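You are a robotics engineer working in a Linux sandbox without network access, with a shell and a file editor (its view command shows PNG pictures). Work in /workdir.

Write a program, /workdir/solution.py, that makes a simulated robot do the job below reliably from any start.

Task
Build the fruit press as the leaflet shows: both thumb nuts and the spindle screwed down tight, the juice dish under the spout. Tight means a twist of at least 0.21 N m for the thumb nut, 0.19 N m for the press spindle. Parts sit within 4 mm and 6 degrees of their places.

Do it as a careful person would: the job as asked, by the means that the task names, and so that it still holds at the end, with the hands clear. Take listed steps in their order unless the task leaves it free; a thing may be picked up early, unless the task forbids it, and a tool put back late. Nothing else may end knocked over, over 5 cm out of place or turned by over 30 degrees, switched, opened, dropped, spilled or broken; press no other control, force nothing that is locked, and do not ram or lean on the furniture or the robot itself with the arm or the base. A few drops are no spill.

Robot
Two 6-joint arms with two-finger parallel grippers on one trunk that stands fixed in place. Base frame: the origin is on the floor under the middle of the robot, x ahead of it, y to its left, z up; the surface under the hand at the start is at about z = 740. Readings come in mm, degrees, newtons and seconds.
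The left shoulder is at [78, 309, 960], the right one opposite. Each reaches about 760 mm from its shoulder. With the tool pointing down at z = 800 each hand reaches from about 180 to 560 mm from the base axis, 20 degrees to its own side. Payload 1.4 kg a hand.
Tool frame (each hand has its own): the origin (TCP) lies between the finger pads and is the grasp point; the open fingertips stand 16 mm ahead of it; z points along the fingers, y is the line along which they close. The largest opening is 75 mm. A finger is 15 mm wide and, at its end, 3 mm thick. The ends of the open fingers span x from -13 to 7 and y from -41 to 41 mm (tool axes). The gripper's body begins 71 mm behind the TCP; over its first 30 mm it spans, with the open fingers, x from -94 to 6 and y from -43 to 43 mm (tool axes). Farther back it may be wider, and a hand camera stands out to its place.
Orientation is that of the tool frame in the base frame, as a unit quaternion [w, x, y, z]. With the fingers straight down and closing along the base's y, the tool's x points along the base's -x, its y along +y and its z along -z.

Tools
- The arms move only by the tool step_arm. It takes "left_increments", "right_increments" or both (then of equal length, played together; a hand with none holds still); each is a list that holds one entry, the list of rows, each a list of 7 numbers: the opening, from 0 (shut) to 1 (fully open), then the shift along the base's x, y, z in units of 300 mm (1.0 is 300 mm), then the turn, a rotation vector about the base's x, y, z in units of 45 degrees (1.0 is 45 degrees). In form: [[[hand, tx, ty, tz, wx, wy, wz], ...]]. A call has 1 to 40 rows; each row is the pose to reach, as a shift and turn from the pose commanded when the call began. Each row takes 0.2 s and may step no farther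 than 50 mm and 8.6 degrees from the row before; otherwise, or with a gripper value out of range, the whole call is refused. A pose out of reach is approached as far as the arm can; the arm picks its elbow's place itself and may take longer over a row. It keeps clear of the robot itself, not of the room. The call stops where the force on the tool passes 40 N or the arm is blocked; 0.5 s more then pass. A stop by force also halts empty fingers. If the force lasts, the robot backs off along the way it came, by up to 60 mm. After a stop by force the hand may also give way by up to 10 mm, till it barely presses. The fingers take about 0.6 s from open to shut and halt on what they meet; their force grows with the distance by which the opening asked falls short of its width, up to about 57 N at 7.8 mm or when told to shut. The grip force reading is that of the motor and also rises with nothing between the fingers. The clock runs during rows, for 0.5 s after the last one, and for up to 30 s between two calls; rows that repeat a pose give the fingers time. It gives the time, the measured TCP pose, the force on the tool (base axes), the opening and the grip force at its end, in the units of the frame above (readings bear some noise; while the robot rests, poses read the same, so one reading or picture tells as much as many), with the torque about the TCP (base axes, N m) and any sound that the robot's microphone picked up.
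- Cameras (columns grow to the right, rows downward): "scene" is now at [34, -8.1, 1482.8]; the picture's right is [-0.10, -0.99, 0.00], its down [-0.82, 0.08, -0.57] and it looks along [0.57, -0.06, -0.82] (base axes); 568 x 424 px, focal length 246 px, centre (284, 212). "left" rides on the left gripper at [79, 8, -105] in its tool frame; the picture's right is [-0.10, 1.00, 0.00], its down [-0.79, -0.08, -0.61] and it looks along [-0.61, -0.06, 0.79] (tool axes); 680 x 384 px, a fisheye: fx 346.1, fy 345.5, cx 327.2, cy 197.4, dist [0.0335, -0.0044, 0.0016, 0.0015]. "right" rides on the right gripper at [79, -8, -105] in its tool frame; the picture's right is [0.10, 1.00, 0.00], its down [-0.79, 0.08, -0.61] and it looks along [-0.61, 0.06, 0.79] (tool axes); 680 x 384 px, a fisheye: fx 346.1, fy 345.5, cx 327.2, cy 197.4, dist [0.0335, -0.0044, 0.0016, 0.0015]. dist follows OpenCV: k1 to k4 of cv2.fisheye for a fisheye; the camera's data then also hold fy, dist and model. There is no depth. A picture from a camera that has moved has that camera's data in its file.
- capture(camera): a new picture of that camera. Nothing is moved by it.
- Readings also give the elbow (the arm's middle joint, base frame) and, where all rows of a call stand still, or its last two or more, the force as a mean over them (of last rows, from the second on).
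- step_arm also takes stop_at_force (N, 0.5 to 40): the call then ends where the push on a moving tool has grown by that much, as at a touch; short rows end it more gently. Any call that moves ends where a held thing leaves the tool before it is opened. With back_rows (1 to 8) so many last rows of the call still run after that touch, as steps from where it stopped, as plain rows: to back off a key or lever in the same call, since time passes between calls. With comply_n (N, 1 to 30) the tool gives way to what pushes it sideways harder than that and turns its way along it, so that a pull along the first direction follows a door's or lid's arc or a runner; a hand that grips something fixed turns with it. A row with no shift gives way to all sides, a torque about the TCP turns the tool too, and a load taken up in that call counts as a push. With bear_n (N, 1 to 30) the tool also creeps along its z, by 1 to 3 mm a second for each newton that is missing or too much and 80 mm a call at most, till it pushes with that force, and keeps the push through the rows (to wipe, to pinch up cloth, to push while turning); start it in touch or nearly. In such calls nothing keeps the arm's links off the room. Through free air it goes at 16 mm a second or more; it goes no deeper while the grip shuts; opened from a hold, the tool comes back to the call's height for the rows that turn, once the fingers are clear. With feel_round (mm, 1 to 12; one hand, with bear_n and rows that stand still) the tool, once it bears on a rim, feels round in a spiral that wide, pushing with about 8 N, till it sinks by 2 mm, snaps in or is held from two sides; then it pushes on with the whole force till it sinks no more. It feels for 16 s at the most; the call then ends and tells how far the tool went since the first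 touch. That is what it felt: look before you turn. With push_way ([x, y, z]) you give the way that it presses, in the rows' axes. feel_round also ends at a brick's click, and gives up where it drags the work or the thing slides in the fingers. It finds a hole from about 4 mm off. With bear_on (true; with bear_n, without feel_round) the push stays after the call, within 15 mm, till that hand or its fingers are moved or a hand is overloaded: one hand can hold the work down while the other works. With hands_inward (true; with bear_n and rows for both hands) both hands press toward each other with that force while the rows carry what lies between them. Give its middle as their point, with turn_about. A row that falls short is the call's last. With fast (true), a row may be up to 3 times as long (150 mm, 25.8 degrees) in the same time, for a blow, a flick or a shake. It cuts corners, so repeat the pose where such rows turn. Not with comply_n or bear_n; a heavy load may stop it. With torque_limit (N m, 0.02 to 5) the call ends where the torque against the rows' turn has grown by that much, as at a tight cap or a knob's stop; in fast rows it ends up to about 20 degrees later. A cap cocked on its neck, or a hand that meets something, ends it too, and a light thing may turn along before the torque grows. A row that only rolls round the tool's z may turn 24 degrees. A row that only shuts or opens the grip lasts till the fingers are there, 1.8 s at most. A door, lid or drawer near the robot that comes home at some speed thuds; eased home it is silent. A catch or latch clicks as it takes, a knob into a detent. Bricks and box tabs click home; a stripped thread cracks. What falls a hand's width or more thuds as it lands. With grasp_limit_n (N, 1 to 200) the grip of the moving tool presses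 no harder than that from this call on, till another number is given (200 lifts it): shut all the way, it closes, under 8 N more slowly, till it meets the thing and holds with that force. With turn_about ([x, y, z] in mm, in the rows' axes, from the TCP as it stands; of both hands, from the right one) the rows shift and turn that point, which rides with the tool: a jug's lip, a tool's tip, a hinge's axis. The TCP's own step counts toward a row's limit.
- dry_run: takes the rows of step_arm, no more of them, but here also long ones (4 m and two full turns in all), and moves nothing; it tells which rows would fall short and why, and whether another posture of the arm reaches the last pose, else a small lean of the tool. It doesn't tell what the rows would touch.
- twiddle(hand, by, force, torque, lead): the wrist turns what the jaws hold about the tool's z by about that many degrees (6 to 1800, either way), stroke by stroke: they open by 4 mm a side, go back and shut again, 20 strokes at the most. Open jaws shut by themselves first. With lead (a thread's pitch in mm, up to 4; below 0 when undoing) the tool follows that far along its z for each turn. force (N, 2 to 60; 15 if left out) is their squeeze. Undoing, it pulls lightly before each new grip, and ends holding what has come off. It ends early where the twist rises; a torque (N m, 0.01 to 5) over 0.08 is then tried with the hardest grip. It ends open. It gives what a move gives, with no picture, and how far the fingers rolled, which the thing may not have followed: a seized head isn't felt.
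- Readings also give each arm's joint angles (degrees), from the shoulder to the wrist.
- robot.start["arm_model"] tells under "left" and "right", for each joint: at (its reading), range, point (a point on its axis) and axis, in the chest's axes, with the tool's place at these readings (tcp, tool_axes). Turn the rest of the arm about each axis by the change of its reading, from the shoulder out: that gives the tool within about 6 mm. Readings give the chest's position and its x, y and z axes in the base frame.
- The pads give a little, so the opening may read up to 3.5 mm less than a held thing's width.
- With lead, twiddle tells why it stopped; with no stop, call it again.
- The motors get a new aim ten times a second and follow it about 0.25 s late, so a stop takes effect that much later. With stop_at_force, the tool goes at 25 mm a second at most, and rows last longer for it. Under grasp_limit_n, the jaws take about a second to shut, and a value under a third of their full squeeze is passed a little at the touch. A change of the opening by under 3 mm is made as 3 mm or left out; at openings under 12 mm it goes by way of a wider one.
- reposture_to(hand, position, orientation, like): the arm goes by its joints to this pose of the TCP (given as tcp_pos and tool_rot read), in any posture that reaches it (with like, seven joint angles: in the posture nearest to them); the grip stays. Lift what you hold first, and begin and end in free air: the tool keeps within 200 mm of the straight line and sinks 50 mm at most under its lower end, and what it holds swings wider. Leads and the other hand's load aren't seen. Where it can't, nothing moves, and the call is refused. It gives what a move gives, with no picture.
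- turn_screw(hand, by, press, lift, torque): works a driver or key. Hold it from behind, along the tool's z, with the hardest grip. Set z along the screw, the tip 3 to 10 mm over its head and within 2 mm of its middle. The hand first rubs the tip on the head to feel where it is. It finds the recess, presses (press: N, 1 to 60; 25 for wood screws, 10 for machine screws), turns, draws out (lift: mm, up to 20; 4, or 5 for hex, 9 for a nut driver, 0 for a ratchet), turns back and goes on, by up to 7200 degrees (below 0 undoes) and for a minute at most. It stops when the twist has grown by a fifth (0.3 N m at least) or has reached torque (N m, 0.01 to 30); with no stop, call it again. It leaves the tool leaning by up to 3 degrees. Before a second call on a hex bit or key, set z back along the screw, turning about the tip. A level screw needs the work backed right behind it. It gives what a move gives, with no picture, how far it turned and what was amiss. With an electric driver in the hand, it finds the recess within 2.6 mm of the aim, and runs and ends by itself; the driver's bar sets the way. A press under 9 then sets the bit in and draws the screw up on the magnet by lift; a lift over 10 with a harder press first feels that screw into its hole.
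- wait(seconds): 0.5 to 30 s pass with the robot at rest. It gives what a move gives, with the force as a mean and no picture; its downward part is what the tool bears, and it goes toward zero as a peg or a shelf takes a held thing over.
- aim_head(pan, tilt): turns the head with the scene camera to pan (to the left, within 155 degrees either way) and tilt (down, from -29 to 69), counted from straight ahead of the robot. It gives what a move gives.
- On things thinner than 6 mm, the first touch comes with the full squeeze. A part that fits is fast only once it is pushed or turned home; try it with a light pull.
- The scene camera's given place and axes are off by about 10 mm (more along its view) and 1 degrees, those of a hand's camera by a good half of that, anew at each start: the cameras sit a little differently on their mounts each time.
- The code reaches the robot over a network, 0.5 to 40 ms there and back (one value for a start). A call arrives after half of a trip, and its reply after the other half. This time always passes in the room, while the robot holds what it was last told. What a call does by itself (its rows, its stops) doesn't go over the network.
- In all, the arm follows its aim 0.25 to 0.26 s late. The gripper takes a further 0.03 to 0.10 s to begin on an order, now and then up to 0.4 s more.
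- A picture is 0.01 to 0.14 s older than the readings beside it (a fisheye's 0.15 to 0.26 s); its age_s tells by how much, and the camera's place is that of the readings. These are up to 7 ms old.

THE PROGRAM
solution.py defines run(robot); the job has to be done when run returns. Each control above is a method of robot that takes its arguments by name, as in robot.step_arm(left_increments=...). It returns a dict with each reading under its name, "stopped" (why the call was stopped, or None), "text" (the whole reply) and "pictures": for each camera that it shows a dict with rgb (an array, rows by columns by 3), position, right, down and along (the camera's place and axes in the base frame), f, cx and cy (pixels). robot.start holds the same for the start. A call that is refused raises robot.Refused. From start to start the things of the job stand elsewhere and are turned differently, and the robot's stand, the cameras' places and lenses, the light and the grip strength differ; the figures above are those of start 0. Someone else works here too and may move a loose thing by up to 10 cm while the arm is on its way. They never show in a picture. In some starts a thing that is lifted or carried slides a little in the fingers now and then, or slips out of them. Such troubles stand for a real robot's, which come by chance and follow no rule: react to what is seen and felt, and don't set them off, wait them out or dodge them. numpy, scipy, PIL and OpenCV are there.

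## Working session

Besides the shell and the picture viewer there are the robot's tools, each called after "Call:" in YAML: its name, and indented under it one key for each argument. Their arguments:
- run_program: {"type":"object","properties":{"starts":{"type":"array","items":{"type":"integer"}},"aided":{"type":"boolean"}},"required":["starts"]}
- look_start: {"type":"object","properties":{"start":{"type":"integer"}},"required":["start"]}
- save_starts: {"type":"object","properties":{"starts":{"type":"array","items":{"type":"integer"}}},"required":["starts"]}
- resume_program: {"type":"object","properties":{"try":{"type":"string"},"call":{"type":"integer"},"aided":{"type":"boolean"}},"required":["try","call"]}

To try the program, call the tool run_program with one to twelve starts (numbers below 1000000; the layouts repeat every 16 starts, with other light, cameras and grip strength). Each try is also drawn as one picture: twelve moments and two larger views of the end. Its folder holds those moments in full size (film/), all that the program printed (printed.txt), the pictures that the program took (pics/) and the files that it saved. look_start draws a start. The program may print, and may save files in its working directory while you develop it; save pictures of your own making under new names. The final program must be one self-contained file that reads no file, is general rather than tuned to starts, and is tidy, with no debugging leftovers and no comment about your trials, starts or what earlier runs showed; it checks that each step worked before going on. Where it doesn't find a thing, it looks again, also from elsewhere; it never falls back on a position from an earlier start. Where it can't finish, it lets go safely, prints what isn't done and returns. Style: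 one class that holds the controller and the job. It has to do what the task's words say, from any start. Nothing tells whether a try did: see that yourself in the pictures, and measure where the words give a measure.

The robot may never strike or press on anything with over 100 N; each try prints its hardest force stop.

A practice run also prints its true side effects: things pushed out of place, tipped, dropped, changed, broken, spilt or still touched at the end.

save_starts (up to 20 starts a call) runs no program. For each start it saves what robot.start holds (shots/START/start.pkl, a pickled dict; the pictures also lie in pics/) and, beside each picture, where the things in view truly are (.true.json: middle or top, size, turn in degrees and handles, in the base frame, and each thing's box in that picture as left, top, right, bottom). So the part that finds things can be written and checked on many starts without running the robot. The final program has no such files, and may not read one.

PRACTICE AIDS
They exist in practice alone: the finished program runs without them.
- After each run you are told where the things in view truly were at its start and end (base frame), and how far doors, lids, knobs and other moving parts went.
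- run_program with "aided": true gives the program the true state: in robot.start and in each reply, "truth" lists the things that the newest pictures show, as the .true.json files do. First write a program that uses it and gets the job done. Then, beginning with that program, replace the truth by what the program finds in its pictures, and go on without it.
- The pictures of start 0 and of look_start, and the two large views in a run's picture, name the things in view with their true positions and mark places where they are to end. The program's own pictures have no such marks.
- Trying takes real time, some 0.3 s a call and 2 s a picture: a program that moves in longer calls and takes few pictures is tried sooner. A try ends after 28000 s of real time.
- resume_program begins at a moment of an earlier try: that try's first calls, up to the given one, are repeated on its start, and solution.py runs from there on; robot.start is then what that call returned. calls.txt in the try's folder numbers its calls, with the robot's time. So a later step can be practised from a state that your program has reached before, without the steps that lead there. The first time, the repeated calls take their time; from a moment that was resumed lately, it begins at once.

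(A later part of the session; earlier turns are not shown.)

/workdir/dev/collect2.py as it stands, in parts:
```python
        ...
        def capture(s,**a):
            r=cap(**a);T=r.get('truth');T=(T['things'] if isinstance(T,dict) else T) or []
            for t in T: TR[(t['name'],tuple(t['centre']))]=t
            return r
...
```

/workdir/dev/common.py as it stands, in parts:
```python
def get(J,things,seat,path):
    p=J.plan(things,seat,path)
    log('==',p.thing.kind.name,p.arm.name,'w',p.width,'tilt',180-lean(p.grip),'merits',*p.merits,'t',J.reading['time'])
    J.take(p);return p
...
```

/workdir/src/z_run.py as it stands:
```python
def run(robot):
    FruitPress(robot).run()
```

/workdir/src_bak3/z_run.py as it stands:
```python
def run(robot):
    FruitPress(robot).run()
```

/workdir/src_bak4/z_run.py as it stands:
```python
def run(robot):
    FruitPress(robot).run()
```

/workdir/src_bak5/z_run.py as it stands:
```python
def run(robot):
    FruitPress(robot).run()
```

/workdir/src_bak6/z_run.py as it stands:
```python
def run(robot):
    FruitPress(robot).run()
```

```bash
cd /workdir; cat src/b_arm.py src/h_job.py; cut -c1-200 runs/046_start56/out.txt | grep -n -E "==|sight|home|grasp|inspect|pockets|entered|down" | head -70
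```

```text
# ---------------------------------------------------------------------------
# The arms: kinematics, and their bulk as balls (x, y, z, radius)
# ---------------------------------------------------------------------------
JOINT_LOW = np.array([-148.0, -88.0, 2.0, -88.0, 2.0, -118.0])
JOINT_HIGH = np.array([173.0, 118.0, 155.0, 88.0, 178.0, 118.0])
JOINT_PLAY = np.array([0.13, 0.0, 0.0, 0.0, 0.06, 0.06])
JOINT_GIVE = np.array([0.716, 0.716, 0.716, 5.7, 5.7, 5.7])  # degrees per N m
FLANGE = shift(166.3, 0, -44) @ spin(1, 90)
WIDEST = 75.0


def links(side, q):
    """The poses of the forearm, of the wrist and of the tool; side is 1 for the left arm."""
    upper = shift(60, 300 * side, 960) @ spin(2, -side * q[0]) @ shift(20) @ spin(1, q[1])
    fore = upper @ shift(z=264) @ spin(1, q[2] - 90)
    wrist = fore @ shift(245, 0, 60) @ spin(1, q[3])
    hand = wrist @ shift(74) @ spin(2, side * (q[4] - 90)) @ spin(0, -side * q[5])
    return fore, wrist, hand @ FLANGE


def forward(side, q):
    return links(side, q)[2]


def joints_for(side, t):
    """The joint angles that put the tool at t, or None where the arm is too short."""
    wrist = apply(t, (-44, 0, -166.3)) - (60, 300 * side, 960)
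    swing = bearing(wrist)
    axes = (spin(2, -swing) @ t)[:3, :3]
    yaw, pitch = np.arcsin(np.clip(axes[1, 2], -1, 1)), np.arctan2(-axes[2, 2], axes[0, 2])
    x = np.hypot(wrist[0], wrist[1]) - 20 - 74 * np.cos(pitch)
    z = wrist[2] + 74 * np.sin(pitch)
    bend = (264 ** 2 + x * x + z * z - 245 ** 2 - 60 ** 2) / (2 * 264 * np.hypot(x, z))
    if abs(bend) > 1:
        return None
    upper = np.arctan2(x, z) - np.arccos(bend)
    fore = np.arctan2(60, 245) - np.arctan2(z - 264 * np.cos(upper), x - 264 * np.sin(upper))
    upper, fore, pitch, yaw = np.degrees([upper, fore, pitch, yaw])
    across = axes[:, 1] @ (spin(1, pitch) @ spin(2, yaw))[:3, :3]
    return np.array([-side * swing, upper, 90 + fore - upper, pitch - fore, 90 + side * yaw,
                     -side * bearing(across[1:])])


def sag(q):
    """How far the hand's weight bends the wrist joints away from their readings."""
    pitch, yaw = np.radians([q[1] + q[2] + q[3] - 90, q[4] - 90])
    return np.array([0, 0, 0, 0.6 * np.cos(pitch), -0.58 * np.sin(pitch) * np.sin(yaw), 0])


def droop(side, q, point, force):
    """How far a force (in base axes) at a point of the tool pushes the soft joints off their command."""
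    here = apply(forward(side, q), point)
    rates = np.array([apply(forward(side, q + 0.01 * e), point) - here for e in np.eye(6)]) / np.radians(0.01)
    return JOINT_GIVE * (rates @ force) / 1000


def slack(q):
    """How many degrees a posture is from the nearest limit or from a stretched elbow."""
    if q is None:
        return -np.inf
    return min((q - JOINT_LOW).min(), (JOINT_HIGH - q).min(), (q[2] - 18) / 2)


def strides(side, postures, length, turn):
    """The steps from each posture to the next, in units of the tool's going that far or turning that much."""
    tools = [forward(side, q) for q in postures]
    steps = np.array([offset(a, b) for a, b in zip(tools, tools[1:])])
    return np.maximum(np.linalg.norm(steps[:, :3], axis=1) / length, np.linalg.norm(steps[:, 3:], axis=1) / turn) + 1e-6


def resting(side):
    return tool((330, 370 * side, 1030), 0, 20)


def string(a, b, count):
    return np.linspace(a, b, count)


FINGER_BALLS = np.vstack([
    string((7 - r, r, z, r), (back + r, r, z, r), count)
    for z, r, back, count in ((14, 2.0, -6, 3), (9, 2.4, -11, 4), (3, 2.9, -17, 4), (-4, 3.5, -23, 5),
                              (-12, 4.5, -31, 5), (-22, 6.5, -41, 5), (-34, 9, -53, 5),
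                              (-48, 12, -72, 5), (-62, 13, -92, 5))])
CAMERA_CUBE = apply(shift(87.5, 8.5, -120.5) @ spin(1, -37.5), list(itertools.product((-5.5, 5.5), repeat=3)))
BODY_BALLS = np.vstack([string((x, -33, -76, 13), (x, 33, -76, 13), 4) for x in (-85, -65, -44, -23, -3)]
                       + [string((-44, 0, -108, 32), (-44, 0, -176, 34), 4), [(-84, 0, -98, 20)],
                          string((-8, 1, -124, 7), (72, 7.5, -121, 7), 9), np.insert(CAMERA_CUBE, 3, 7.5, axis=1)])
WRIST_BALLS = np.array([(0, 0, 0, 45), (40, 0, 10, 42), (74, 0, 68, 42)])
FOREARM_BALLS = string((0, 0, 20, 50), (205, 0, 60, 40), 5)


def moved_balls(balls, t):
    return np.column_stack([apply(t, balls[:, :3]), balls[:, 3]])


def arm_balls(side, q, opening):
    """The balls of the gripper, then those of the wrist and the forearm, then the upper arm's."""
    fore, wrist, hand = links(side, q)
    finger = FINGER_BALLS + (0, opening / 2, 0, 0)
    gripper = np.vstack([finger, finger * (1, -1, 1, 1), BODY_BALLS * (1, side, 1, 1)])
    return (moved_balls(gripper, hand), np.vstack([moved_balls(WRIST_BALLS, wrist), moved_balls(FOREARM_BALLS, fore)]),
            string((65, 300 * side, 940, 60), (*fore[:3, 3], 50), 6))


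def apart(a, b):
    return (cdist(a[:, :3], b[:, :3]) - a[:, 3:] - b[:, 3]).min()
    # -- the job ----------------------------------------------------------------------------------
    def occupant(self, place):
        return next((thing for thing in self.things if thing.berth is place), None)

    def open_berths(self, sort):
        return [place for place in BERTHS if place.kind is sort and self.occupant(place) is None]

    def adopt(self, thing, place, seat):
        """Count a thing that was let go over a berth as part of the press if it is seen to sit there."""
        thing.seat = shift(z=place.kind.thread.rest) @ seat if place.kind.thread else seat
        thing.sure = self.sits(thing)
        thing.berth, thing.seat = (place, thing.seat) if thing.sure else (None, None)
        return thing.sure

    def put_in(self, place):
        plan = self.fetch(place)
        if plan is None:
            self.things.append(new_thing(place.kind, self.press() @ place.seat))
            if not self.adopt(self.things[-1], place, place.seat):
                self.things.pop()
                raise RuntimeError("no %s is to be seen" % place.kind.name)
            return
        arm, thing = plan.arm, plan.thing
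        self.glance(arm)
        room = self.roomer(arm, self.obstacles(), alone=True)
        merit, seat = self.placing(arm, room, place, inverse(self.grip(arm)), plan.width)
        seat = seat if merit > 0 and place.kind is not STAVE else plan.seat
        try:
            (self.slide_in if place.kind is DISH else self.enter)(arm, place, seat)
        except RuntimeError:
            if self.holds(arm) or np.linalg.norm(self.astray(arm, seat)[:2]) > 15:
                raise
        self.let_go(arm)
        if not self.adopt(thing, place, seat):
            raise RuntimeError("the %s does not sit in its place" % place.kind.name)

    def clear_hands(self):
        """Get both hands empty and into free air."""
        for arm in self.arms:
            if self.holds(arm):
                self.put_away(arm)
            elif arm.load is not None or arm.asked == 0:
                if arm.load is not None:
                    arm.load.pose, arm.load, arm.burden = self.held(arm), None, 0.0
                self.jaws(arm, arm.opening + 12)
                self.withdraw(arm)
            elif self.roomer(arm, self.obstacles())(self.posture(arm), arm.opening) < 10:
                self.withdraw(arm)

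    def persist(self, step, *arguments):
        """Carry out a step, clearing the hands and trying anew where it goes wrong."""
        for left in range(5, -1, -1):
            try:
                if left < 5:
                    self.clear_hands()
                return step(*arguments)
            except self.troubles as trouble:
                log("TROUBLE", trouble, "t", self.reading["time"])
                if not left:
                    raise
                print("Trying again: %s." % trouble)

    def install(self, place):
        if self.occupant(place) is None:
            self.put_in(place)
        if place.kind.thread:
            self.screw(self.occupant(place))
        if place.kind is HOOP or place.kind is PLATE:
            self.centre(self.all(HOOP)[0])

    def build(self, undone):
        """Fill the berths in the leaflet's order, striking each off the list of those undone."""
        self.persist(self.find_press)
        self.persist(self.take_stock)
        check(self, "stock")
        for group in (FIRST_STAVES, OTHER_STAVES, LATER_PARTS):
            for place in group if group is LATER_PARTS else self.slot_order(group):
                self.persist(self.install, place)
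                undone[:] = [other for other in undone if other is not place]
                check(self, "s%d" % len([t for t in self.things if t.berth]))

    def run(self):
        undone = list(BERTHS)
        try:
            self.build(undone)
            print("The fruit press is built.")
        except self.troubles as trouble:
            print("Giving up, as %s. Not done: %s." % (trouble, ", ".join(place.kind.name for place in undone)))
        for step in (self.clear_hands, lambda: self.park(self.left), lambda: self.park(self.right)):
            try:
                step()
            except self.troubles as trouble:
                print("A hand could not be cleared: %s." % trouble)
24:pockets 0.70,0.69 0.84,0.82 0.80,0.84 0.74,0.76 0.65,0.68 0.77,0.79 0.66,0.73 0.70,0.80 0.79,0.87 0.66,0.77 0.02,0.04 0.03,0.03 0.03,0.03 0.25,0.29 0.09,0.20 0.01,0.07 0.01,0.01 0.03,0.03 0.12,0.18 0.
41:==  stave left w 23 tilt 40.00 pinch [ 0.  0. 78.] room 6.36 at [ 15.45 -47.55] t 75.00
42:sight stave 0.88 37 [-4.82 -0.04 -2.66 -0.04 -0.47 -0.11] #8
43:sight stave 0.85 22 [ 2.29  0.52  1.5   0.32  0.35 -1.07] #9
44: home [-0.69 -0.95  0.12]
45:grasp [ 0.5  1.2  0.1 -0.1  0.3  0.1] w 22.10
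61:entered [ 0.1 -0.5  7.5 -0.  -0.2 -0.1] needs 9.30
62:inspect stave 0.85 73 [ 0.   0.   0.1 -0.1 -0.1 -0.2] #16 #17
64:==  stave left w 9 tilt 30.00 pinch [ 0.  0. 78.] room 7 at [15.45 47.55] t 151.90
65:sight stave 0.72 29 [ 2.98  1.06 -1.55 -0.21 -0.94 -1.47] #18
66:sight stave 0.73 33 [-1.4  -1.9  -1.84  0.23  0.9  -0.67] #19
67: home [-0.94  1.85 -0.86]
68: home [ 0.65  0.37 -0.16]
69:grasp [-0.6 -0.4 -0.7 -0.   0.1 -0. ] w 8.20
85:entered [ 0.7 -0.4  7.4  0.   0.1  0.1] needs 9.30
86:inspect stave 0.84 118 [ 0.1 -0.   0.   0.2  0.5  0.5] #26 #27
88:==  stave left w 9 tilt 40.00 pinch [ 0.  0. 78.] room 5.39 at [-15.45  47.55] t 207.60
89:sight stave 0.91 39 [ 1.57 -0.6  -2.38  0.03  0.42 -0.18] #28
90:sight stave 0.87 52 [ 0.97 -1.99 -0.79 -0.05 -0.38  2.19] #29
91: home [ 0.13  0.97 -2.95]
92: home [-1.06 -0.33 -3.27]
93: home [-1.07 -1.02 -1.59]
94:grasp [ 0.1  0.2 -1.5 -0.1  0.1  0.1] w 8.20
110:entered [ 0.8 -0.   8.4 -0.7  0.6 -0. ] needs 9.30
111:inspect stave 0.76 96 [-0.1  0.1 -0.7 -0.  -0.5 -0.1] #36 #37
113:==  stave left w 9 tilt 40.00 pinch [ 0.  0. 78.] room 5.57 at [-15.45 -47.55] t 269.30
114:sight stave 0.91 41 [ 1.63 -0.87 -1.55 -0.01 -0.12 -3.86] #38
115:sight stave 0.83 38 [ 0.29 -2.04  0.5  -0.5   0.13 -2.83] #39
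116: home [ 1.47 -1.16  0.1 ]
117:grasp [-1.2  0.1 -0.1 -0.1  0.   0.1] w 8.40
133:entered [ 1.5 -0.4  6.9 -0.2 -0.2 -0.1] needs 9.30
134:inspect stave 0.87 111 [-0.1 -0.1  0.  -0.1  0.1 -0.9] #46 #47
136:==  stave left w 23 tilt 40.00 pinch [ 0.  0. 78.] room 7 at [50.  0.] t 325.60
```

```bash
cd /workdir; cat tools/pm.py; grep -n "" runs/045_start56/calls.txt | sed -n 1,400p | awk -F'[ :]+' '{print}' | cut -c1-150 | sed -n 95,135p; ls runs/045_start56 runs/045_start56/film; cat runs/045_start56/printed.txt | cut -c1-220 | head -60
```

```text
# pm.py run "[capture indices]" scale cols -> view/a.png, labelled with capture no, call and time
import sys,glob,cv2,numpy as np
d='/workdir/runs/'+sys.argv[1];idx=eval(sys.argv[2]);sc=float(sys.argv[3]);cols=int(sys.argv[4])
fs=sorted(glob.glob(d+'/pics/*.png'),key=lambda f:int(f.split('/')[-1].split('_')[0]))[3:]
caps=[l.split() for l in open(d+'/calls.txt') if l.split()[-1]=='capture']
ims=[]
for k in idx:
    f=fs[k-1];im=cv2.imread(f)
    if 'scene' not in f: im=im[::-1,::-1]
    im=cv2.resize(im,(int(680*sc),int(384*sc)),interpolation=cv2.INTER_AREA)
    cv2.putText(im,'%d %s c%s %ss'%(k,f.split('_')[-1][0],caps[k-1][0],caps[k-1][1]),(3,13),0,.42,(0,255,255),1);ims.append(im)
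while len(ims)%cols: ims.append(ims[0]*0)
cv2.imwrite('/workdir/view/a.png',np.vstack([np.hstack(ims[i:i+cols]) for i in range(0,len(ims),cols)]))
95:95 180.4 s capture
96:96 182.4 s step_arm
97:97 186.0 s step_arm
98:98 186.4 s capture
99:99 186.7 s capture
100:100 187.1 s capture
101:101 191.7 s step_arm
102:102 192.0 s capture
103:103 192.3 s capture
104:104 192.8 s capture
105:105 193.8 s step_arm
106:106 197.1 s step_arm
107:107 202.6 s step_arm
108:108 203.0 s capture
109:109 204.0 s step_arm
110:110 207.1 s step_arm
111:111 207.5 s capture
112:112 207.8 s capture
113:113 208.2 s capture
114:114 216.2 s step_arm
115:115 221.5 s step_arm
116:116 221.8 s capture
117:117 224.8 s step_arm
118:118 225.2 s capture
119:119 225.5 s capture
120:120 227.9 s step_arm
121:121 228.8 s step_arm
122:122 229.9 s step_arm
123:123 231.5 s step_arm
124:124 234.8 s step_arm
125:125 235.2 s capture
126:126 235.5 s capture
127:127 241.9 s step_arm
128:128 242.2 s capture
129:129 242.6 s capture
130:130 244.4 s step_arm
131:131 249.1 s step_arm
132:132 249.4 s capture
133:133 249.7 s capture
134:134 254.3 s step_arm
135:135 254.6 s capture
runs/045_start56:
calls.txt
film
film.png
pics
printed.txt
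solution.py

runs/045_start56/film:
00_0s.png
01_38s.png
02_75s.png
03_161s.png
04_228s.png
05_319s.png
06_510s.png
07_701s.png
08_943s.png
09_1105s.png
10_1296s.png
11_1515s.png
Trying again: no stave is to be seen.
Trying again: no stave is to be seen.
Trying again: no stave is to be seen.
Trying again: no stave is to be seen.
Trying again: no stave is to be seen.
Giving up, as no stave is to be seen. Not done: stave, stave, stave, hoop, pressing plate, cross beam, thumb nut, thumb nut, spindle, juice dish.
```

```bash
cd /workdir; cat src/f_find.py; cat src/d_parts.py
```

```text
    # -- finding the press ------------------------------------------------------------------------
    def spot_press(self, pan):
        """The fit of the press at the greenest place that the head sees."""
        self.note(self.robot.aim_head(pan=pan, tilt=55))
        time.sleep(0.3)
        picture = self.robot.capture(camera="scene")["pictures"]["scene"]
        view = make_view(picture, given_place(picture))
        green = (view.soft[..., 1] - view.soft[..., 0]) / (view.soft.mean(axis=2) + 20)
        row, column = np.unravel_index(cv2.GaussianBlur(np.minimum(green, 0.3), (0, 0), 7).argmax(), green.shape)
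        middle = on_level(view, (column, row), BLOCK_HEIGHT - 10) + 8 * UP
        return max((locate([view], PRESS, shift(*middle) @ spin(2, yaw), scatter(9, 9, 9, 1, 1, 6), tries=1)
                    for yaw in range(0, 360, 15)), key=lambda f: f.count)

    def calibrate(self, arm, settled):
        """Learn the arm's errors from views of the press; tells in how many it was found."""
        found = 0
        for swing, slant, distance in CALIBRATION:
            view = self.go_look(arm, self.press()[:3, 3] + 3 * UP, distance, swing * arm.side, slant)
            self.learn_fingers(view)
            if not settled and not found:
                ways = [locate([view], PRESS, self.press() @ half, scatter(16, 16, 12, 2, 2, 3)) for half in HALVES]
                self.state[3] += 180 * (ways[1].count > ways[0].count)
                log("halves", [(f.share, f.count) for f in ways])
            found += self.learn_press(view)
            log("cal", arm.name, self.last_fit.share, self.last_fit.count)
        self.park(arm)
        return found

    def find_press(self):
        """Find the press with the head, then measure it and the arms with the hands' cameras."""
        for pan in (0, 20, -20):
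            spot = self.spot_press(pan)
            log("spot", spot.share, spot.count, spot.pose[:3, 3], bearing(spot.pose[:, 0]))
            if spot.share < 0.35:
                continue
            self.state[[0, 1, 3]] = *spot.pose[:2, 3], bearing(spot.pose[:, 0])
            self.spread[[0, 1, 3], [0, 1, 3]] += 15 ** 2, 15 ** 2, 2 ** 2
            self.unseen = placed(UNSEEN, shift(*self.state[:3])).solids
            if self.calibrate(self.right, False) > 2 and self.calibrate(self.left, True) > 2:
                log("state", self.state[:6], self.state[6:42].reshape(-1, 6))
                return
        raise RuntimeError("the press is not to be seen")

    # -- finding the parts ------------------------------------------------------------------------
    def table(self):
        return self.state[2] + TABLE

    def all(self, *sorts):
        return [thing for thing in self.things if any(thing.kind is sort for sort in sorts)]

    def loose(self, sort):
        return [thing for thing in self.all(sort) if thing.seat is None]

    def all_sure(self):
        return all(thing.sure for thing in self.things)

    def trays(self):
        return self.all(TRAY, RACK, CADDY)

    def floor_at(self, points):
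        """The height of the table, the tray or the press's board there."""
        floors = [(self.press() @ shift(-35.8), (108.8, 123.6), BOARD - TABLE)]
        floors += [(tray.pose, (151, 137), TRAY_FLOOR) for tray in self.trays()]
        points = np.insert(np.asarray(points)[..., :2], 2, self.table(), axis=-1)
        return self.table() + np.max([height * (np.abs(apply(inverse(t), points)[..., :2]) < size).all(axis=-1)
                                      for t, size, height in floors], axis=0)

    def confirm(self, views, model, start, spread, others):
        """Fit a shape in the three views that show it best."""
        def worth(view):
            return len(visible_edges(view, model, start, others)) / np.linalg.norm(view.place[:3, 3] - start[:3, 3])
        return locate(sorted(views, key=worth)[:-4:-1], model, start, spread, others)

    def leads(self, sort, views):
        """The places where something of the tint and the size of a kind lies, each with its lie, likeliest first."""
        known = placed(FRAME, self.press()).solids + self.solids(*self.trays())
        masks, leads = [clear_pixels(view, known, self.table() + 4) for view in views], []
        floors = np.full(GRID.shape[:2], self.table() + 3) if sort is TRAY else self.floor_at(GRID)
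        searches = [(way, tint_map(sort.tint), (0, 4, 13)) for way in sort.lies]
        for way, measure, bands in searches + [(STAVE.lies[1], plainness, (-4, -4, 4))] * (sort is STAVE):
            value, seen = top_view(views, masks, floors + way.level, measure)
            if sort is TRAY:
                value = np.clip(value, *np.percentile(value[seen > 0], (25, 85)))
            found = spots(value, seen, sort.shape, way, 6 if sort is STAVE else 4, bands)
            leads += [(merit, place, way) for merit, place in found]
        return [lead[1:] for lead in sorted(leads, key=lambda lead: -lead[0])]

    def guesses(self, sort, views, askew):
        """Fits of a kind of thing at the places where one may lie, each with its lie, the best first.

        With askew, it is supposed to rest partly on a rim or on something else.
        """
        others, fits = placed(PRESS, self.press()).solids + self.solids(), []
        for place, way in self.leads(sort, views):
            if sort is TRAY and any(np.linalg.norm(place[:2, 3] - t.pose[:2, 3]) < 250 for t in self.trays()):
                continue
            place = shift(z=self.table() if sort is TRAY else self.floor_at(place[:3, 3]) + 7 * askew) @ place
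            starts = [place @ spin(2, 360 * k / way.guesses) @ way.pose for k in range(way.guesses)]
            sizes = (6, 6, 1, .2, .2, 1.5) if sort is TRAY else (4, 4, 2, 1.5, 1.5, 3.5 + way.guesses / 4)
            sizes = np.add(sizes, np.multiply(askew, (1, 1, 3, 4, 4, 1)))
            fits.append((max((self.confirm(views, sort.sought, start, doubt_of(sort, start, *sizes), others)
                              for start in starts), key=evidence), way))
            if beyond_doubt(sort, fits[-1][0]):
                break
        log("hunt", sort.name, "askew" * askew, " ".join("%.2f/%d" % (f.share, f.count) for f, _ in sorted(fits, key=lambda f: -evidence(f[0]))[:4]))
        return sorted(fits, key=lambda pair: -evidence(pair[0]))

    def look_round(self, point, distance):
        """Pictures of a point on the table from three sides."""
        arm = self.left if point[1] > self.state[1] else self.right
        self.park(self.other(arm))
        views = [self.go_look(arm, point, distance, swing, slant) for swing, slant in ((0, 20), (45, 35), (-45, 35))]
        for view in views: keep(self, view, "seek")
        return views

    def closer(self, sort, guess):
        """The fit of a thing in pictures from near by, or None if they don't bear the guess out."""
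        views = self.look_round(apply(guess.pose, sort.shape.edges[:, :3]).mean(axis=0), 220)
        others = placed(PRESS, self.press()).solids + self.solids()
        spread = doubt_of(sort, guess.pose, 3, 3, 2, 2, 2, 3)
        found = self.confirm(views, sort.sought, guess.pose, spread, others)
        fits = [locate([view], sort.sought, found.pose, spread / 3, others) for view in views]
        count = sum(f.count for f in fits)
        log("closer", found.share, [(round(f.share, 2), f.count) for f in fits])
        return found if count > 50 and count > sort.least * sum(f.count / max(f.share, 0.01) for f in fits) else None

    def hunt(self, sort, views):
        """Look through the views for a thing of a kind that is not known yet, and note it if it is there."""
        fits = self.guesses(sort, views, False)
        if sort is not TRAY and not beyond_doubt(sort, fits[0][0]):
            fits = sorted(fits + self.guesses(sort, views, True), key=lambda pair: -evidence(pair[0]))
        tried = []
        for found, way in fits:
            if len(tried) == 3 or any(np.linalg.norm(found.pose[:3, 3] - point) < 12 for point in tried):
                continue
            tried.append(found.pose[:3, 3])
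            if not beyond_doubt(sort, found):
                found = self.closer(sort, found) if sort is not TRAY and found.share > 0.33 else None
            if found:
                floor = self.table() if sort is TRAY else self.floor_at((found.pose @ inverse(way.pose))[:3, 3])
                if found.pose[2, 3] < floor + way.pose[2, 3] + 4:
                    found.pose[2, 3] = floor + way.pose[2, 3]
                self.things.append(new_thing(sort, found.pose))
                log("   at", found.pose[:3, 3], "lean", lean(found.pose))
                return True
        return False

    def survey(self, arm):
        """Pictures of the arm's side of the table."""
        self.park(self.other(arm))
        middle = np.append(self.state[:2], self.table())
        middle[:2] += 25 * flat(120 * self.surveys)[:2] * (self.surveys > 0)
        views = [self.go_look(arm, middle + (ahead, aside * arm.side, 0), distance, swing * arm.side, slant)
                 for ahead, aside, distance, swing, slant in SURVEY]
        for view in views: keep(self, view, "survey")
        return views

    def staves_in(self, tray, views):
        """The pose of a tray as its staves tell it, and the poses of the staves that stand in its pockets."""
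        others = placed(PRESS, self.press()).solids + self.solids(*self.trays())
        model = join(TRAY.shape, *(placed(STANDING, pocket) for pocket in POCKETS))
        rack = self.confirm(views, model, tray.pose, scatter(3, 3, 1, .2, .2, .7), others).pose
        rack[2, 3], staves = tray.pose[2, 3], []
        for pocket in POCKETS:
            beside = [s for other in POCKETS if other is not pocket for s in placed(STANDING, rack @ other).solids]
            upright, leaning = (self.confirm(views, STANDING, rack @ pocket, scatter(1, 1, .5, tilt, tilt, .5),
                                             others + beside) for tilt in (0.7, 3.5))
            if leaning.share > max(upright.share + 0.12, 0.55) and leaning.count > 40:
                staves.append(leaning.pose)
            elif upright.share > 0.45 and upright.count > 20:
                staves.append(rack @ pocket)
            LOGF[-1] += " %.2f,%.2f" % (upright.share, leaning.share)
        return rack, staves

    def find_leaflet(self, views):
        """Look for the leaflet behind the press, where the arms keep out till it is found."""
        if not self.all(LEAFLET):
            start, press = shift(self.state[0] + 140, self.state[1], self.table()), placed(PRESS, self.press()).solids
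            found = self.confirm(views, LEAFLET.shape, start, scatter(15, 30, 1, .3, .7, 3), press)
            log("leaflet", found.share, offset(start, found.pose))
            if found.share > 0.45:
                self.things.append(new_thing(LEAFLET, found.pose))

    def find_trays(self, views):
        """Find both trays, and the staves that stand in the pockets of one of them."""
        if not (self.hunt(TRAY, views) and self.hunt(TRAY, views)):
            raise RuntimeError("a tray is not to be seen")
        trays = sorted(self.trays(), key=lambda tray: -tray.pose[1, 3])
        for tray in trays:
            tray.pose, tray.kind, tray.shape = tray.pose @ HALVES[int(tray.pose[0, 0] < 0)], CADDY, CADDY.shape
        log("pockets")
        rack, place, staves = max(((tray, *self.staves_in(tray, views)) for tray in trays), key=lambda t: len(t[2]))
        rack.pose, rack.kind, rack.shape = place if staves else rack.pose, RACK, RACK.shape
        self.things += [new_thing(STAVE, stave) for stave in staves]

    def take_stock(self):
        """Find the leaflet, the trays and all the parts that are not in the press yet."""
        self.unseen = placed(UNSEEN, shift(*self.state[:3])).solids
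        self.losses += [thing.pose[:2, 3] for thing in self.things if not thing.sure]
        views = self.survey(self.right) + self.survey(self.left)
        for point in self.losses[-2:]:
            views += self.look_round(np.append(point, self.table()) + 30 * flat(120 * self.surveys), 280)
        self.surveys += 1
        self.things = [thing for thing in self.things if thing.seat is not None or thing.kind is LEAFLET]
        self.find_leaflet(views)
        self.find_trays(views)
        for sort, count in PARTS:
            while len(self.all(sort)) < count and self.hunt(sort, views):
                pass
        self.unseen = [] if self.all(LEAFLET) else placed(BEHIND_PRESS, shift(*self.state[:3])).solids
        if all(len(self.all(sort)) >= count for sort, count in PARTS):
            self.losses = []
# ---------------------------------------------------------------------------
# The things. The press has its origin in the middle of the slotted block's top, with x
# pointing away from the spout. The spindle has it in the middle of its knob, every other
# part in the middle of its underside.
# ---------------------------------------------------------------------------
BLOCK_HEIGHT = 813.0
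TABLE, BOARD = -73.0, -57.8
POST_Y, SHOULDER, BEAM_TOP, STUD_TOP, CAP_TOP = 105.0, 91.8, 107.8, 119.7, 89.0
SLOT_RADIUS, SLOT_DEPTH = 50.0, 13.5
TIGHT = 0.26  # N m
TRAY_FLOOR, POCKET_DEPTH = 5.0, 17.0
SPINDLE_LENGTH = 73.0


def finger_shape(opening):
    edges, face = [], unit((0.5, 0, -1))
    for side in (-1, 1):
        for a, b, inward, gap in (((-55, 2.8, -40), (-14.3, 0.1, 5), (0, 1, 0), 3),
                                  ((6.9, 3.0, 15.8), (6.9, 7.8, -11.2), (0, -1, 0), 2.3),
                                  ((6.9, 7.8, -11.2), (7, 21.6, -45), (0, -1, 0), 3),
                                  ((6.9, 0.1, 15.8), (6.9, 2.2, 15.8), (0, 0, -1), 0.7)):
            a, b = (np.add([a, b], (0, opening / 2, 0)) * (1, side, 1))
            edges.append(line(a, b, np.multiply(inward, (1, side, 1)), face, face, DARK, 1, gap))
    return shape(edges)


def board_shape():
    board = rectangle(-144.55, 72.97, -123.6, 123.6)
    return join(prism(board, TABLE, BOARD, None),
                shape([line(a, b, inward, -inward, UP, WOOD, 0, 15) for a, b, inward in outline_of(board, BOARD)]))


def frame_shape():
    slot = [line((59.25, -16, 0), (59.25, 16, 0), (-1, 0, 0), UP, UP, BRIGHT, 1, 6.4)]
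    for a, b, inward in outline_of(rectangle(45.31, 54.65, -11.49, 11.49), 0):
        slot += [line(a - 0.77 * UP, b - 0.77 * UP, inward, inward + UP, UP, DARK, 1, 5.5),
                 line(a - 0.77 * inward, b - 0.77 * inward, inward, -inward - UP, UP, DARK, 1, 5.5)]
    gutter = circle(-5.5 * UP, 67.9, DARK, 60)
    gutter.edges = gutter.edges[np.r_[0:28, 32:60]]
    parts = [placed(shape(slot), spin(2, 36 * k)) for k in range(10)]
    parts += [gutter, cylinder(71.44, -18.36, -5.5, GREEN, sides=48, gap=20),
              prism(polygon(62.3, 10), -5.5, -0.8, None), cylinder(50.3, BOARD, -18.36, GREEN, gap=7),
              box(-10.7, 10.7, -117, 117, BOARD, -45, GREEN, gap=6.3),
              box(-87.36, -65, -8.6, 8.6, -19.4, -9.56, GREEN, gap=9)]
    for y in (-POST_Y, POST_Y):
        parts += [cylinder(6.8, -45, SHOULDER, ANY, (0, y), sides=16, gap=8),
                  cylinder(3.5, SHOULDER, STUD_TOP, ANY, (0, y), sides=12)]
    return join(*parts)


def stave_shape(sunk=0):
    return box(-4.3, 4.3, -11.15, 11.15, sunk, 84.6, ORANGE, gap=3.5, creases=True)


def tray_shape():
    edges, walls = [], []
    for a, b, inward in outline_of(rectangle(-153, 153, -139, 139), 11):
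        c, d = a + 18 * unit(b - a), b - 18 * unit(b - a)
        edges += [line(c, d, inward, -inward, UP, GREY, 0, 14),
                  line(c + 3 * inward, d + 3 * inward, -inward, UP, UP, BRIGHT, 1, 14)]
        walls.append(solid([p + w * inward - h * UP for p in (a, b) for w in (0, 3.5) for h in (0, 11)]))
    return join(shape(edges, walls), box(-153, 153, -139, 139, 0, TRAY_FLOOR - 0.1, None))


def leaflet_shape():
    face = (-1, 0, 0)
    edges = [line((0, y, 4), (0, y, 160), (0, -y, 0), face, face, GREY, 1, 8) for y in (-210, 210)]
    edges.append(line((0, -210, 4), (0, 210, 4), UP, face, face, GREY, 1, 10))
    return placed(join(shape(edges), box(-1, 40, -212, 212, 3, 305, None)), spin(1, 30))


def hoop_shape():
    sector = [r * flat(turn)[:2] for r, turn in ((48.5, -10), (63.4, -10), (63.4, 10), (48.5, 10))]
    return join(circle(15 * UP, 60.7, GREY, 48), circle(15 * UP, 48.9, GREY, 48, inside=False),
                *(placed(prism(sector, 0, 14, None), spin(2, turn)) for turn in range(0, 360, 20)))


def plate_shape():
    return join(circle(10 * UP, 43.2, ORANGE, 48), cylinder(43.5, 0, 9.5, None),
                cylinder(14.4, 10, 86, ANY, sides=16, gap=6), circle(89 * UP, 14.3, GREY, 24),
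                cylinder(14.3, 86, 88.5, None, sides=16))


def beam_shape():
    parts = [box(-10.1, 10.1, -POST_Y, POST_Y, 0.5, 15.5, GREEN, gap=6)]
    for y, boss, hole in ((-POST_Y, 13.9, 4.25), (0, 17.9, 6.3), (POST_Y, 13.9, 4.25)):
        parts += [cylinder(boss, 0.5, 15.5, GREEN, (0, y), sides=16, gap=7), circle((0, y, 15.6), hole, DARK, 14)]
    return join(*parts)


def spindle_shape():
    lobe = np.array([r * flat(turn)[:2] for r, turn in ((23, -30), (26.7, -5.5), (26.7, 5.5), (23, 30))])
    bar = np.vstack([lobe, -lobe])
    bar = join(prism(bar, -12, -6, DARK, taper=0.26), prism(bar, -6, 8.5, DARK, gap=4),
               prism(0.83 * bar, 8.5, 12, DARK, taper=1 / 0.83))
    return join(*(placed(bar, spin(2, turn)) for turn in (0, 60, 120)),
                cylinder(5.4, -SPINDLE_LENGTH, -12, ANY, sides=12, gap=3.5))


def pinches(width, points, tilts, heading=0, cost=0.0):
    """Grips as tool poses in a part's frame, each with the width that the fingers meet and a cost."""
    return [(pinch(apply(spin(2, heading), point), heading, tilt), width, cost) for point in points for tilt in tilts]


def lie(t, level, span=1, guesses=1):
    """A way of lying on the floor, with the height of its most telling cut.

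    span is the range of turns in which that cut differs; guesses says how many more turns are to be tried.
    """
    return SimpleNamespace(pose=t, level=level, span=span, guesses=guesses)


def kind(name, model, tint=None, lies=(), grips=(), turns=(LEVEL,), spare=20, squeeze=35, wobble=1.4, weight=0.0,
         least=0.55, thread=None):
    """A kind of thing.

    turns leave it looking the same; spare is how much wider than it the fingers open; wobble is how far
    it may sit askew between the pads; least is the share of its edges that has to be found.
    """
    seatings = ROUND if thread else [turn for turn in turns if turn[2, 2] > 0]
    return SimpleNamespace(name=name, shape=model, sought=model, tint=tint, lies=lies, grips=grips, turns=turns,
                           seatings=seatings, spare=spare, squeeze=squeeze, wobble=wobble, weight=weight,
                           least=least, thread=thread)


FARTHER = (0, 50, 110, 190, 280)
CALIBRATION = ((0, 45, 300), (-35, 35, 260), (35, 60, 240), (0, 65, 230), (25, 35, 260))
SURVEY = ((-190, 110, 360, 10, 25), (-190, 330, 380, 0, 25), (10, 320, 400, 0, 45), (-90, 480, 380, 30, 35))
ROUND = [spin(2, turn) for turn in range(0, 360, 12)]
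HALVES = [LEVEL, spin(2, 180)]
FLIP = spin(0, 180)
WARM, COOL = (1, 0, -1), (-1, 0, 1)
POCKETS = [shift(x, y, TRAY_FLOOR) for x in (53, 118) for y in range(-100, 101, 50)]
STANDING = stave_shape(POCKET_DEPTH)
FRAME = frame_shape()
PRESS = join(FRAME, board_shape())
SURROUNDINGS = join(box(0, 1200, -900, 900, -200, TABLE, None), box(-300, 154, -450, 450, -200, 76, None))
BEHIND_PRESS = box(135, 350, -270, 270, TABLE, 240, None)
UNSEEN = join(box(-400, 400, -900, 900, TABLE, 32, None), BEHIND_PRESS)
LEAFLET = kind("leaflet", leaflet_shape())
TRAY = kind("tray", tray_shape(), COOL, [lie(LEVEL, 3, 180)], least=0.25)
RACK = kind("tray of staves", join(TRAY.shape, *(placed(box(-8, 8, -15, 15, 0, POCKET_DEPTH - 1, None), pocket)
                                                 for pocket in POCKETS)))
CADDY = kind("tray of parts", join(TRAY.shape, cylinder(12, 0, 27, None, (105, -85), sides=8)))
STAVE_GRIPS = [grip for height in (78, 81.5, 85) for width, heading in ((23, 0), (9, 90))
               for grip in pinches(width, [(0, 0, height)], range(-20, 91, 10), heading, 0.45 * (height - 78))]
STAVE_GRIPS += pinches(23, [(-3, 0, 83)], range(0, 91, 10), cost=3)
STAVE_GRIPS += pinches(23, [(-6.8, 0, 74), (-6.3, 0, 42)], range(50, 121, 10), cost=6)
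STAVE_GRIPS += pinches(23, [(6.8, 0, 74)], range(-80, -39, 10), cost=6)
STAVE_GRIPS += pinches(9, [(-3, 0, 42)], (60, 90, 120), 90, cost=6)
STAVE = kind("stave", stave_shape(), WARM,
             [lie(LEVEL, 50, 180), lie(shift(z=4.3) @ spin(1, 90) @ shift(z=-42.3), 7, 180),
              lie(shift(z=11.2) @ spin(0, 90) @ shift(z=-42.3), 14, 180)],
             STAVE_GRIPS, HALVES + [shift(z=84.6) @ FLIP @ half for half in HALVES], spare=16, wobble=0.4, least=0.68)
# Any rim or edge of the table looks like a stave's sides, so its ends count threefold in a search.
STAVE.sought = join(STAVE.shape, shape([STAVE.shape.edges[np.abs(STAVE.shape.edges[:, 5]) < 0.5]] * 2))
HOOP = kind("hoop", hoop_shape(), COOL, [lie(LEVEL, 12)],
            [(shift(0, 55.7 * side, 15.5) @ spin(0, 4 * side) @ pinch((0, 0, 0), 0, tilt), 13.5, 0)
             for side in (-1, 1) for tilt in range(-30, 51, 10)], ROUND, weight=2.0)
PLATE = kind("pressing plate", plate_shape(), WARM, [lie(LEVEL, 8)],
             pinches(29, [(0, 0, 83)], range(-30, 71, 10)), ROUND, weight=1.3)
BEAM = kind("cross beam", beam_shape(), (-1, 1, 0), [lie(LEVEL, 12, 180)],
            [grip for heading in range(70, 111, 10) for grip in pinches(36, [(0, 0, 13)], range(-20, 51, 10), heading)],
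            HALVES, squeeze=200, weight=6.4)
NUT = kind("thumb nut", join(cylinder(14.9, 5.7, 18, YELLOW, gap=4), circle(18 * UP, 4.05, DARK, 12),
                             cylinder(8, 0, 5.7, None)), (0, 1, -1), [lie(LEVEL, 14)],
           pinches(30, [(0, 0, 14.5)], [-30, -20, -10, *range(0, 56, 5)])
           + pinches(30, [(0, 0, 18.5)], range(-30, 51, 10), cost=2), ROUND, spare=16, weight=0.6,
           thread=SimpleNamespace(pitch=1.25, rest=7.5, height=14.5, width=30, opening=47, squeeze=48))
SPINDLE = kind("spindle", spindle_shape(), (-0.6, -0.3, 0.4),
               [lie(shift(z=26.5) @ spin(1, 86), 28, 180, 14), lie(shift(z=12) @ FLIP, 14, 60)],
               [(turn @ pinch((-17, 0, 0), 0, 90) @ spin(2, roll), 24, 0) for turn in ROUND[:5] for roll in (-90, 90)]
               + [(turn @ FLIP @ pinch((0, 0, 27), 0, tilt), 10.5, 0) for turn in ROUND[:5:2] for tilt in (45, 55, 62)],
               ROUND[::5], squeeze=200, wobble=6, weight=1.0, least=0.55,
               thread=SimpleNamespace(pitch=4.0, rest=14.7, height=5, width=54, opening=71, squeeze=20))
DISH = kind("juice dish", join(cylinder(27.9, 1, 32.5, BRIGHT, taper=0.9, gap=7),
                               circle(32.5 * UP, 24.5, BRIGHT, inside=False)), (-0.9, 0, 1.1), [lie(LEVEL, 25)],
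            pinches(55, [(0, 0, 25)], [-30, -20, -10, *range(0, 51, 5)]), ROUND, squeeze=20, least=0.48)
PARTS = [(DISH, 1), (SPINDLE, 1), (PLATE, 1), (HOOP, 1), (NUT, 2), (BEAM, 1), (STAVE, 10)]


def berth(sort, seat, rim, marks, path, depth=4.2):
    """Where a part belongs in the press's frame.

    It meets what receives it when it is rim over its seat, and is in when it has gone depth
    farther; marks are its points to watch then.
    The path holds the ways from the seat by which the hand brings it; at the last it is let go.
    """
    return SimpleNamespace(kind=sort, seat=seat, rim=rim, marks=marks, path=np.array(path, float), depth=depth)


def slot_berth(turn):
    return berth(STAVE, spin(2, turn) @ shift(SLOT_RADIUS, 0, -SLOT_DEPTH), SLOT_DEPTH, np.outer((0, 15, 40), UP),
                 np.outer((22, 7), UP))


FIRST_STAVES = [slot_berth(turn) for turn in (72, 108, 252, 288)]
OTHER_STAVES = [slot_berth(turn) for turn in (0, 36, 144, 180, 216, 324)]
LATER_PARTS = [
    berth(HOOP, shift(z=59.5), 12, [63 * flat(turn) + 15 * UP for turn in range(0, 360, 45)],
          np.outer((25, 7), UP), 2.2),
    berth(PLATE, LEVEL, 74, [40 * UP] + [44 * flat(turn) + 10 * UP for turn in range(0, 360, 90)],
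          np.outer((83, 40, 0), UP)),
    berth(BEAM, shift(z=SHOULDER), 28, [(0, y, z) for y in (-POST_Y, POST_Y) for z in (-4, 17)], np.outer((36, 0), UP)),
    *(berth(NUT, shift(0, y, BEAM_TOP), STUD_TOP - BEAM_TOP, np.outer((0, 10, -8, -25), UP),
            np.outer((20, 7.5), UP), 2.2) for y in (-POST_Y, POST_Y)),
    berth(SPINDLE, shift(z=CAP_TOP + SPINDLE_LENGTH), BEAM_TOP - CAP_TOP, np.outer((-20, -60, -73, -82), UP),
          np.outer((27, 14.7), UP), 2.0),
    berth(DISH, shift(-107, 0, BOARD), 0, [28 * flat(turn) + 32 * UP for turn in range(0, 360, 90)],
          [(-18, 0, 25), (-18, 0, 3), (0, 0, 2)])]
BERTHS = FIRST_STAVES + OTHER_STAVES + LATER_PARTS
```

```bash
cd /workdir; grep -c capture runs/045_start56/calls.txt; awk '$NF=="capture"{n++; if ($1>=114 && $1<=136) print n, $0}' runs/045_start56/calls.txt; python - <<'E'
import subprocess
E
```

```text
409
62 116 221.8 s capture
63 118 225.2 s capture
64 119 225.5 s capture
65 125 235.2 s capture
66 126 235.5 s capture
67 128 242.2 s capture
68 129 242.6 s capture
69 132 249.4 s capture
70 133 249.7 s capture
71 135 254.6 s capture
72 136 254.9 s capture
```

```bash
cd /workdir; python tools/pm.py 045_start56 "[62,64,66,68]" 1 2
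```

```text
(no output)
```

View /workdir/view/a.png

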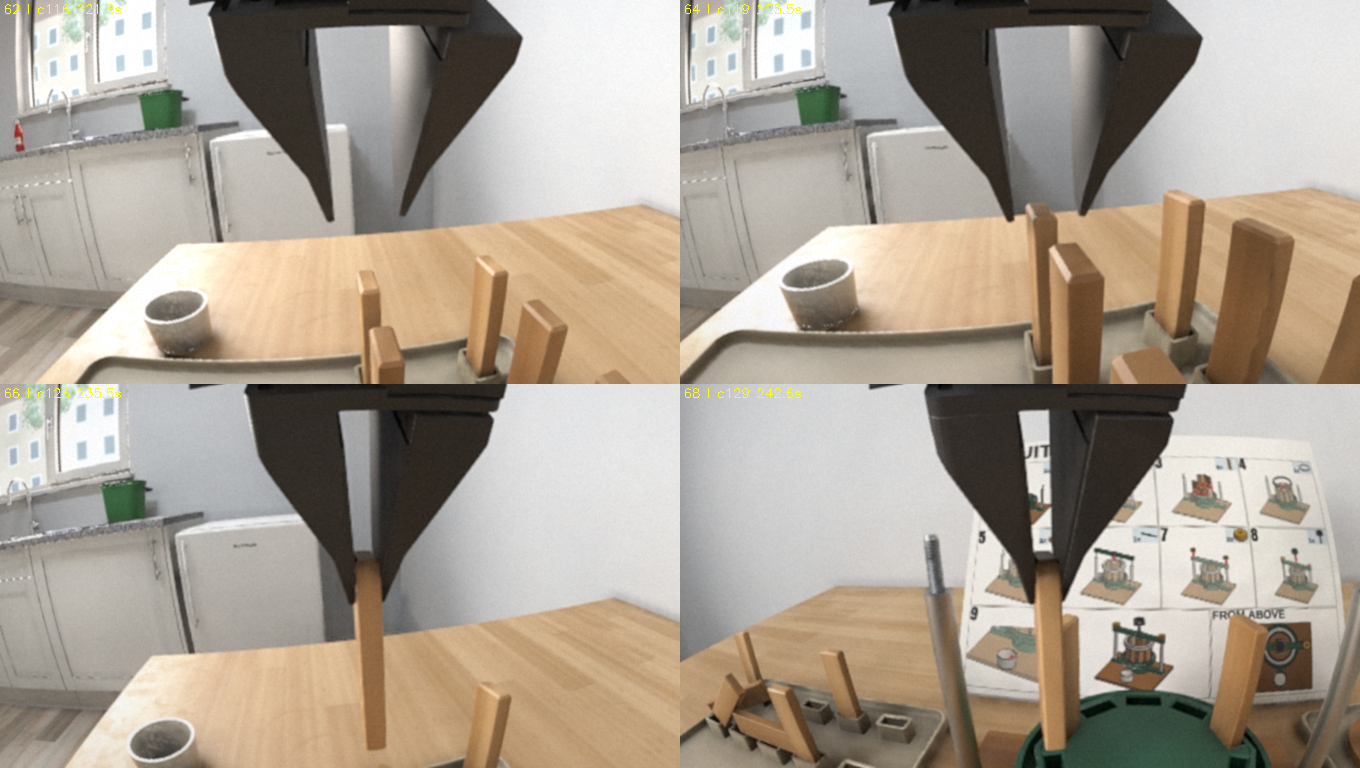

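View /workdir/runs/045_start56/film/04_228s.png

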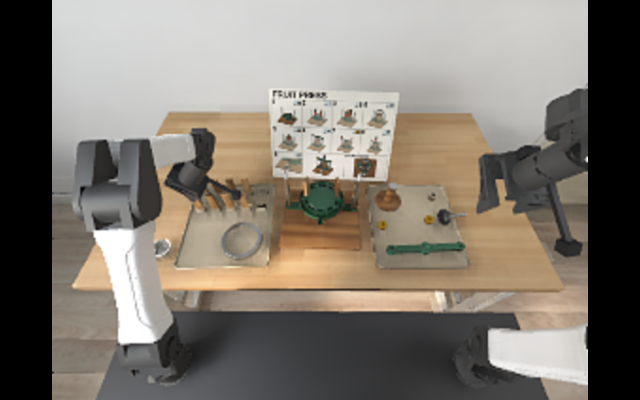

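```bash
cd /workdir; cat > solution.py <<'E'
import time
def run(robot):
    robot.aim_head(pan=30, tilt=50)
    time.sleep(0.4)
    r = robot.capture(camera="scene")
    print([robot.start[k] for k in ("left_tcp_pos", "left_tool_rot", "left_opening")])
    for t in r.get("truth", []):
        s = str(t)
        if "stave" in s:
            print(s[:170])
E
cat tools/mk.py | head -50
```

```text
# mk.py [dev_script [run checkpoint]] : solution.py = src parts + tools/devlib.py + dev script ; no arg = final
import sys,glob,pickle,base64,zlib,os
s=''.join(open(f).read().rstrip('\n')+('\n\n' if os.path.basename(f)[0]>='e' else '\n\n\n') for f in sorted(glob.glob('/workdir/src/[a-y]_*.py')))
if len(sys.argv)>1:
    s+='\n'+open('/workdir/tools/devlib.py').read()+'\n'+open('/workdir/dev/common.py').read()+'\n'+open(sys.argv[1]).read()
    if len(sys.argv)>2:
        d=glob.glob('/workdir/runs/'+sys.argv[2]+'*')[0];C=pickle.load(open(d+'/checks.pkl','rb'))[sys.argv[3]];print('resume',os.path.basename(d),'call',C['n'])
        s+='\nSAVED=%r\n'%base64.b64encode(zlib.compress(pickle.dumps(C)))
else:
    import re
    s=''.join(l for l in s.splitlines(True) if not re.match(r'\s*(log\(|keep\(|check\(|for view in views: keep\(|LOGF)',l)).replace('self.last_fit = ','')
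    s=s.rstrip('\n')+'\n\n\n'+open('/workdir/src/z_run.py').read()
open('/workdir/solution.py','w').write(s);compile(s,'solution.py','exec');print(s.count('\n'),'lines')
```

Call:
resume_program:
  try: "045_start56"
  call: 126
  aided: true

```text
start 56: the program ran to its end; ended at 237 s after 2 calls; force stops 0; side effects: press stave6 is still touched; picture: runs/047_start56/film.png
truly, at the start (base frame, mm): press base middle [477.0, 3.0, 836.0], turned -92.0 degrees; beech stave middle [570.0, 406.0, 787.0], turned -88.0 degrees; beech stave middle [572.0, 356.0, 787.0], turned -88.0 degrees; beech stave middle [574.0, 306.0, 787.0], turned -88.0 degrees; beech stave middle [576.0, 256.0, 787.0], turned -88.0 degrees; beech stave middle [578.0, 206.0, 787.0], turned -88.0 degrees; beech stave middle [505.0, 403.0, 787.0], turned -88.0 degrees; beech stave middle [507.0, 354.0, 787.0], turned -88.0 degrees; beech stave middle [509.0, 304.0, 787.0], turned -88.0 degrees; beech stave middle [511.0, 254.0, 787.0], turned -88.0 degrees; beech stave middle [513.0, 204.0, 787.0], turned -88.0 degrees; steel hoop middle [391.0, 249.0, 752.0], turned -88.0 degrees; pressing plate middle [544.0, -227.0, 789.0], turned -90.0 degrees; cross beam middle [367.0, -315.0, 753.0], turned -87.0 degrees; juice dish middle [356.0, 480.0, 756.0], turned 29.0 degrees; thumb nut middle [444.0, -194.0, 754.0], turned -62.0 degrees
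truly, at the end (base frame, mm): press base middle [477.0, 3.0, 836.0], turned -92.0 degrees; beech stave middle [571.0, 410.0, 788.0], turned -87.0 degrees; beech stave middle [536.0, 404.0, 766.0], turned -39.0 degrees; beech stave middle [525.0, 326.0, 749.0], turned 1.0 degrees; beech stave middle [571.0, 255.0, 787.0], turned -88.0 degrees; beech stave middle [526.0, -47.0, 842.0], turned -164.0 degrees; beech stave middle [503.0, 401.0, 871.0], turned -94.0 degrees; beech stave middle [503.0, 358.0, 793.0], turned -88.0 degrees; beech stave middle [505.0, 307.0, 774.0], turned 137.0 degrees; beech stave middle [506.0, 253.0, 787.0], turned -88.0 degrees; beech stave middle [529.0, 48.0, 843.0], turned -21.0 degrees; steel hoop middle [386.0, 249.0, 752.0], turned -88.0 degrees; pressing plate middle [544.0, -227.0, 789.0], turned -90.0 degrees; cross beam middle [367.0, -315.0, 753.0], turned -87.0 degrees; juice dish middle [356.0, 480.0, 756.0], turned 29.0 degrees; thumb nut middle [444.0, -194.0, 754.0], turned -62.0 degrees
[[503.1, 395.3, 911.4], [0.256, -0.633, 0.69, 0.239], 8.2]
{'name': 'beech stave', 'centre': [571.0, 410.0, 788.0], 'size': [23.0, 9.0, 85.0], 'yaw': -87.0, 'tilt': 11, 'foot_top_z': [745.0, 832.0]}
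{'name': 'beech stave', 'centre': [536.0, 404.0, 766.0], 'size': [23.0, 9.0, 85.0], 'yaw': -39.0, 'tilt': 103, 'foot_top_z': [745.0, 786.0]}
{'name': 'beech stave', 'centre': [525.0, 326.0, 749.0], 'size': [23.0, 9.0, 85.0], 'yaw': 1.0, 'tilt': 90, 'foot_top_z': [745.0, 754.0]}
{'name': 'beech stave', 'centre': [571.0, 255.0, 787.0], 'size': [23.0, 9.0, 85.0], 'yaw': -88.0, 'tilt': 0, 'foot_top_z': [745.0, 830.0]}
{'name': 'beech stave', 'centre': [526.0, -47.0, 842.0], 'size': [23.0, 9.0, 85.0], 'yaw': -164.0, 'tilt': 0, 'foot_top_z': [800.0, 885.0]}
{'name': 'beech stave', 'centre': [503.0, 401.0, 871.0], 'size': [23.0, 9.0, 85.0], 'yaw': -94.0, 'tilt': 1, 'foot_top_z': [828.0, 913.0]}
{'name': 'beech stave', 'centre': [503.0, 358.0, 793.0], 'size': [23.0, 9.0, 85.0], 'yaw': -88.0, 'tilt': 52, 'foot_top_z': [758.0, 829.0]}
{'name': 'beech stave', 'centre': [505.0, 307.0, 774.0], 'size': [23.0, 9.0, 85.0], 'yaw': 137.0, 'tilt': 90, 'foot_top_z': [763.0, 786.0]}
{'name': 'beech stave', 'centre': [506.0, 253.0, 787.0], 'size': [23.0, 9.0, 85.0], 'yaw': -88.0, 'tilt': 0, 'foot_top_z': [745.0, 830.0]}
{'name': 'beech stave', 'centre': [529.0, 48.0, 843.0], 'size': [23.0, 9.0, 85.0], 'yaw': -21.0, 'tilt': 0, 'foot_top_z': [800.0, 885.0]}
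```

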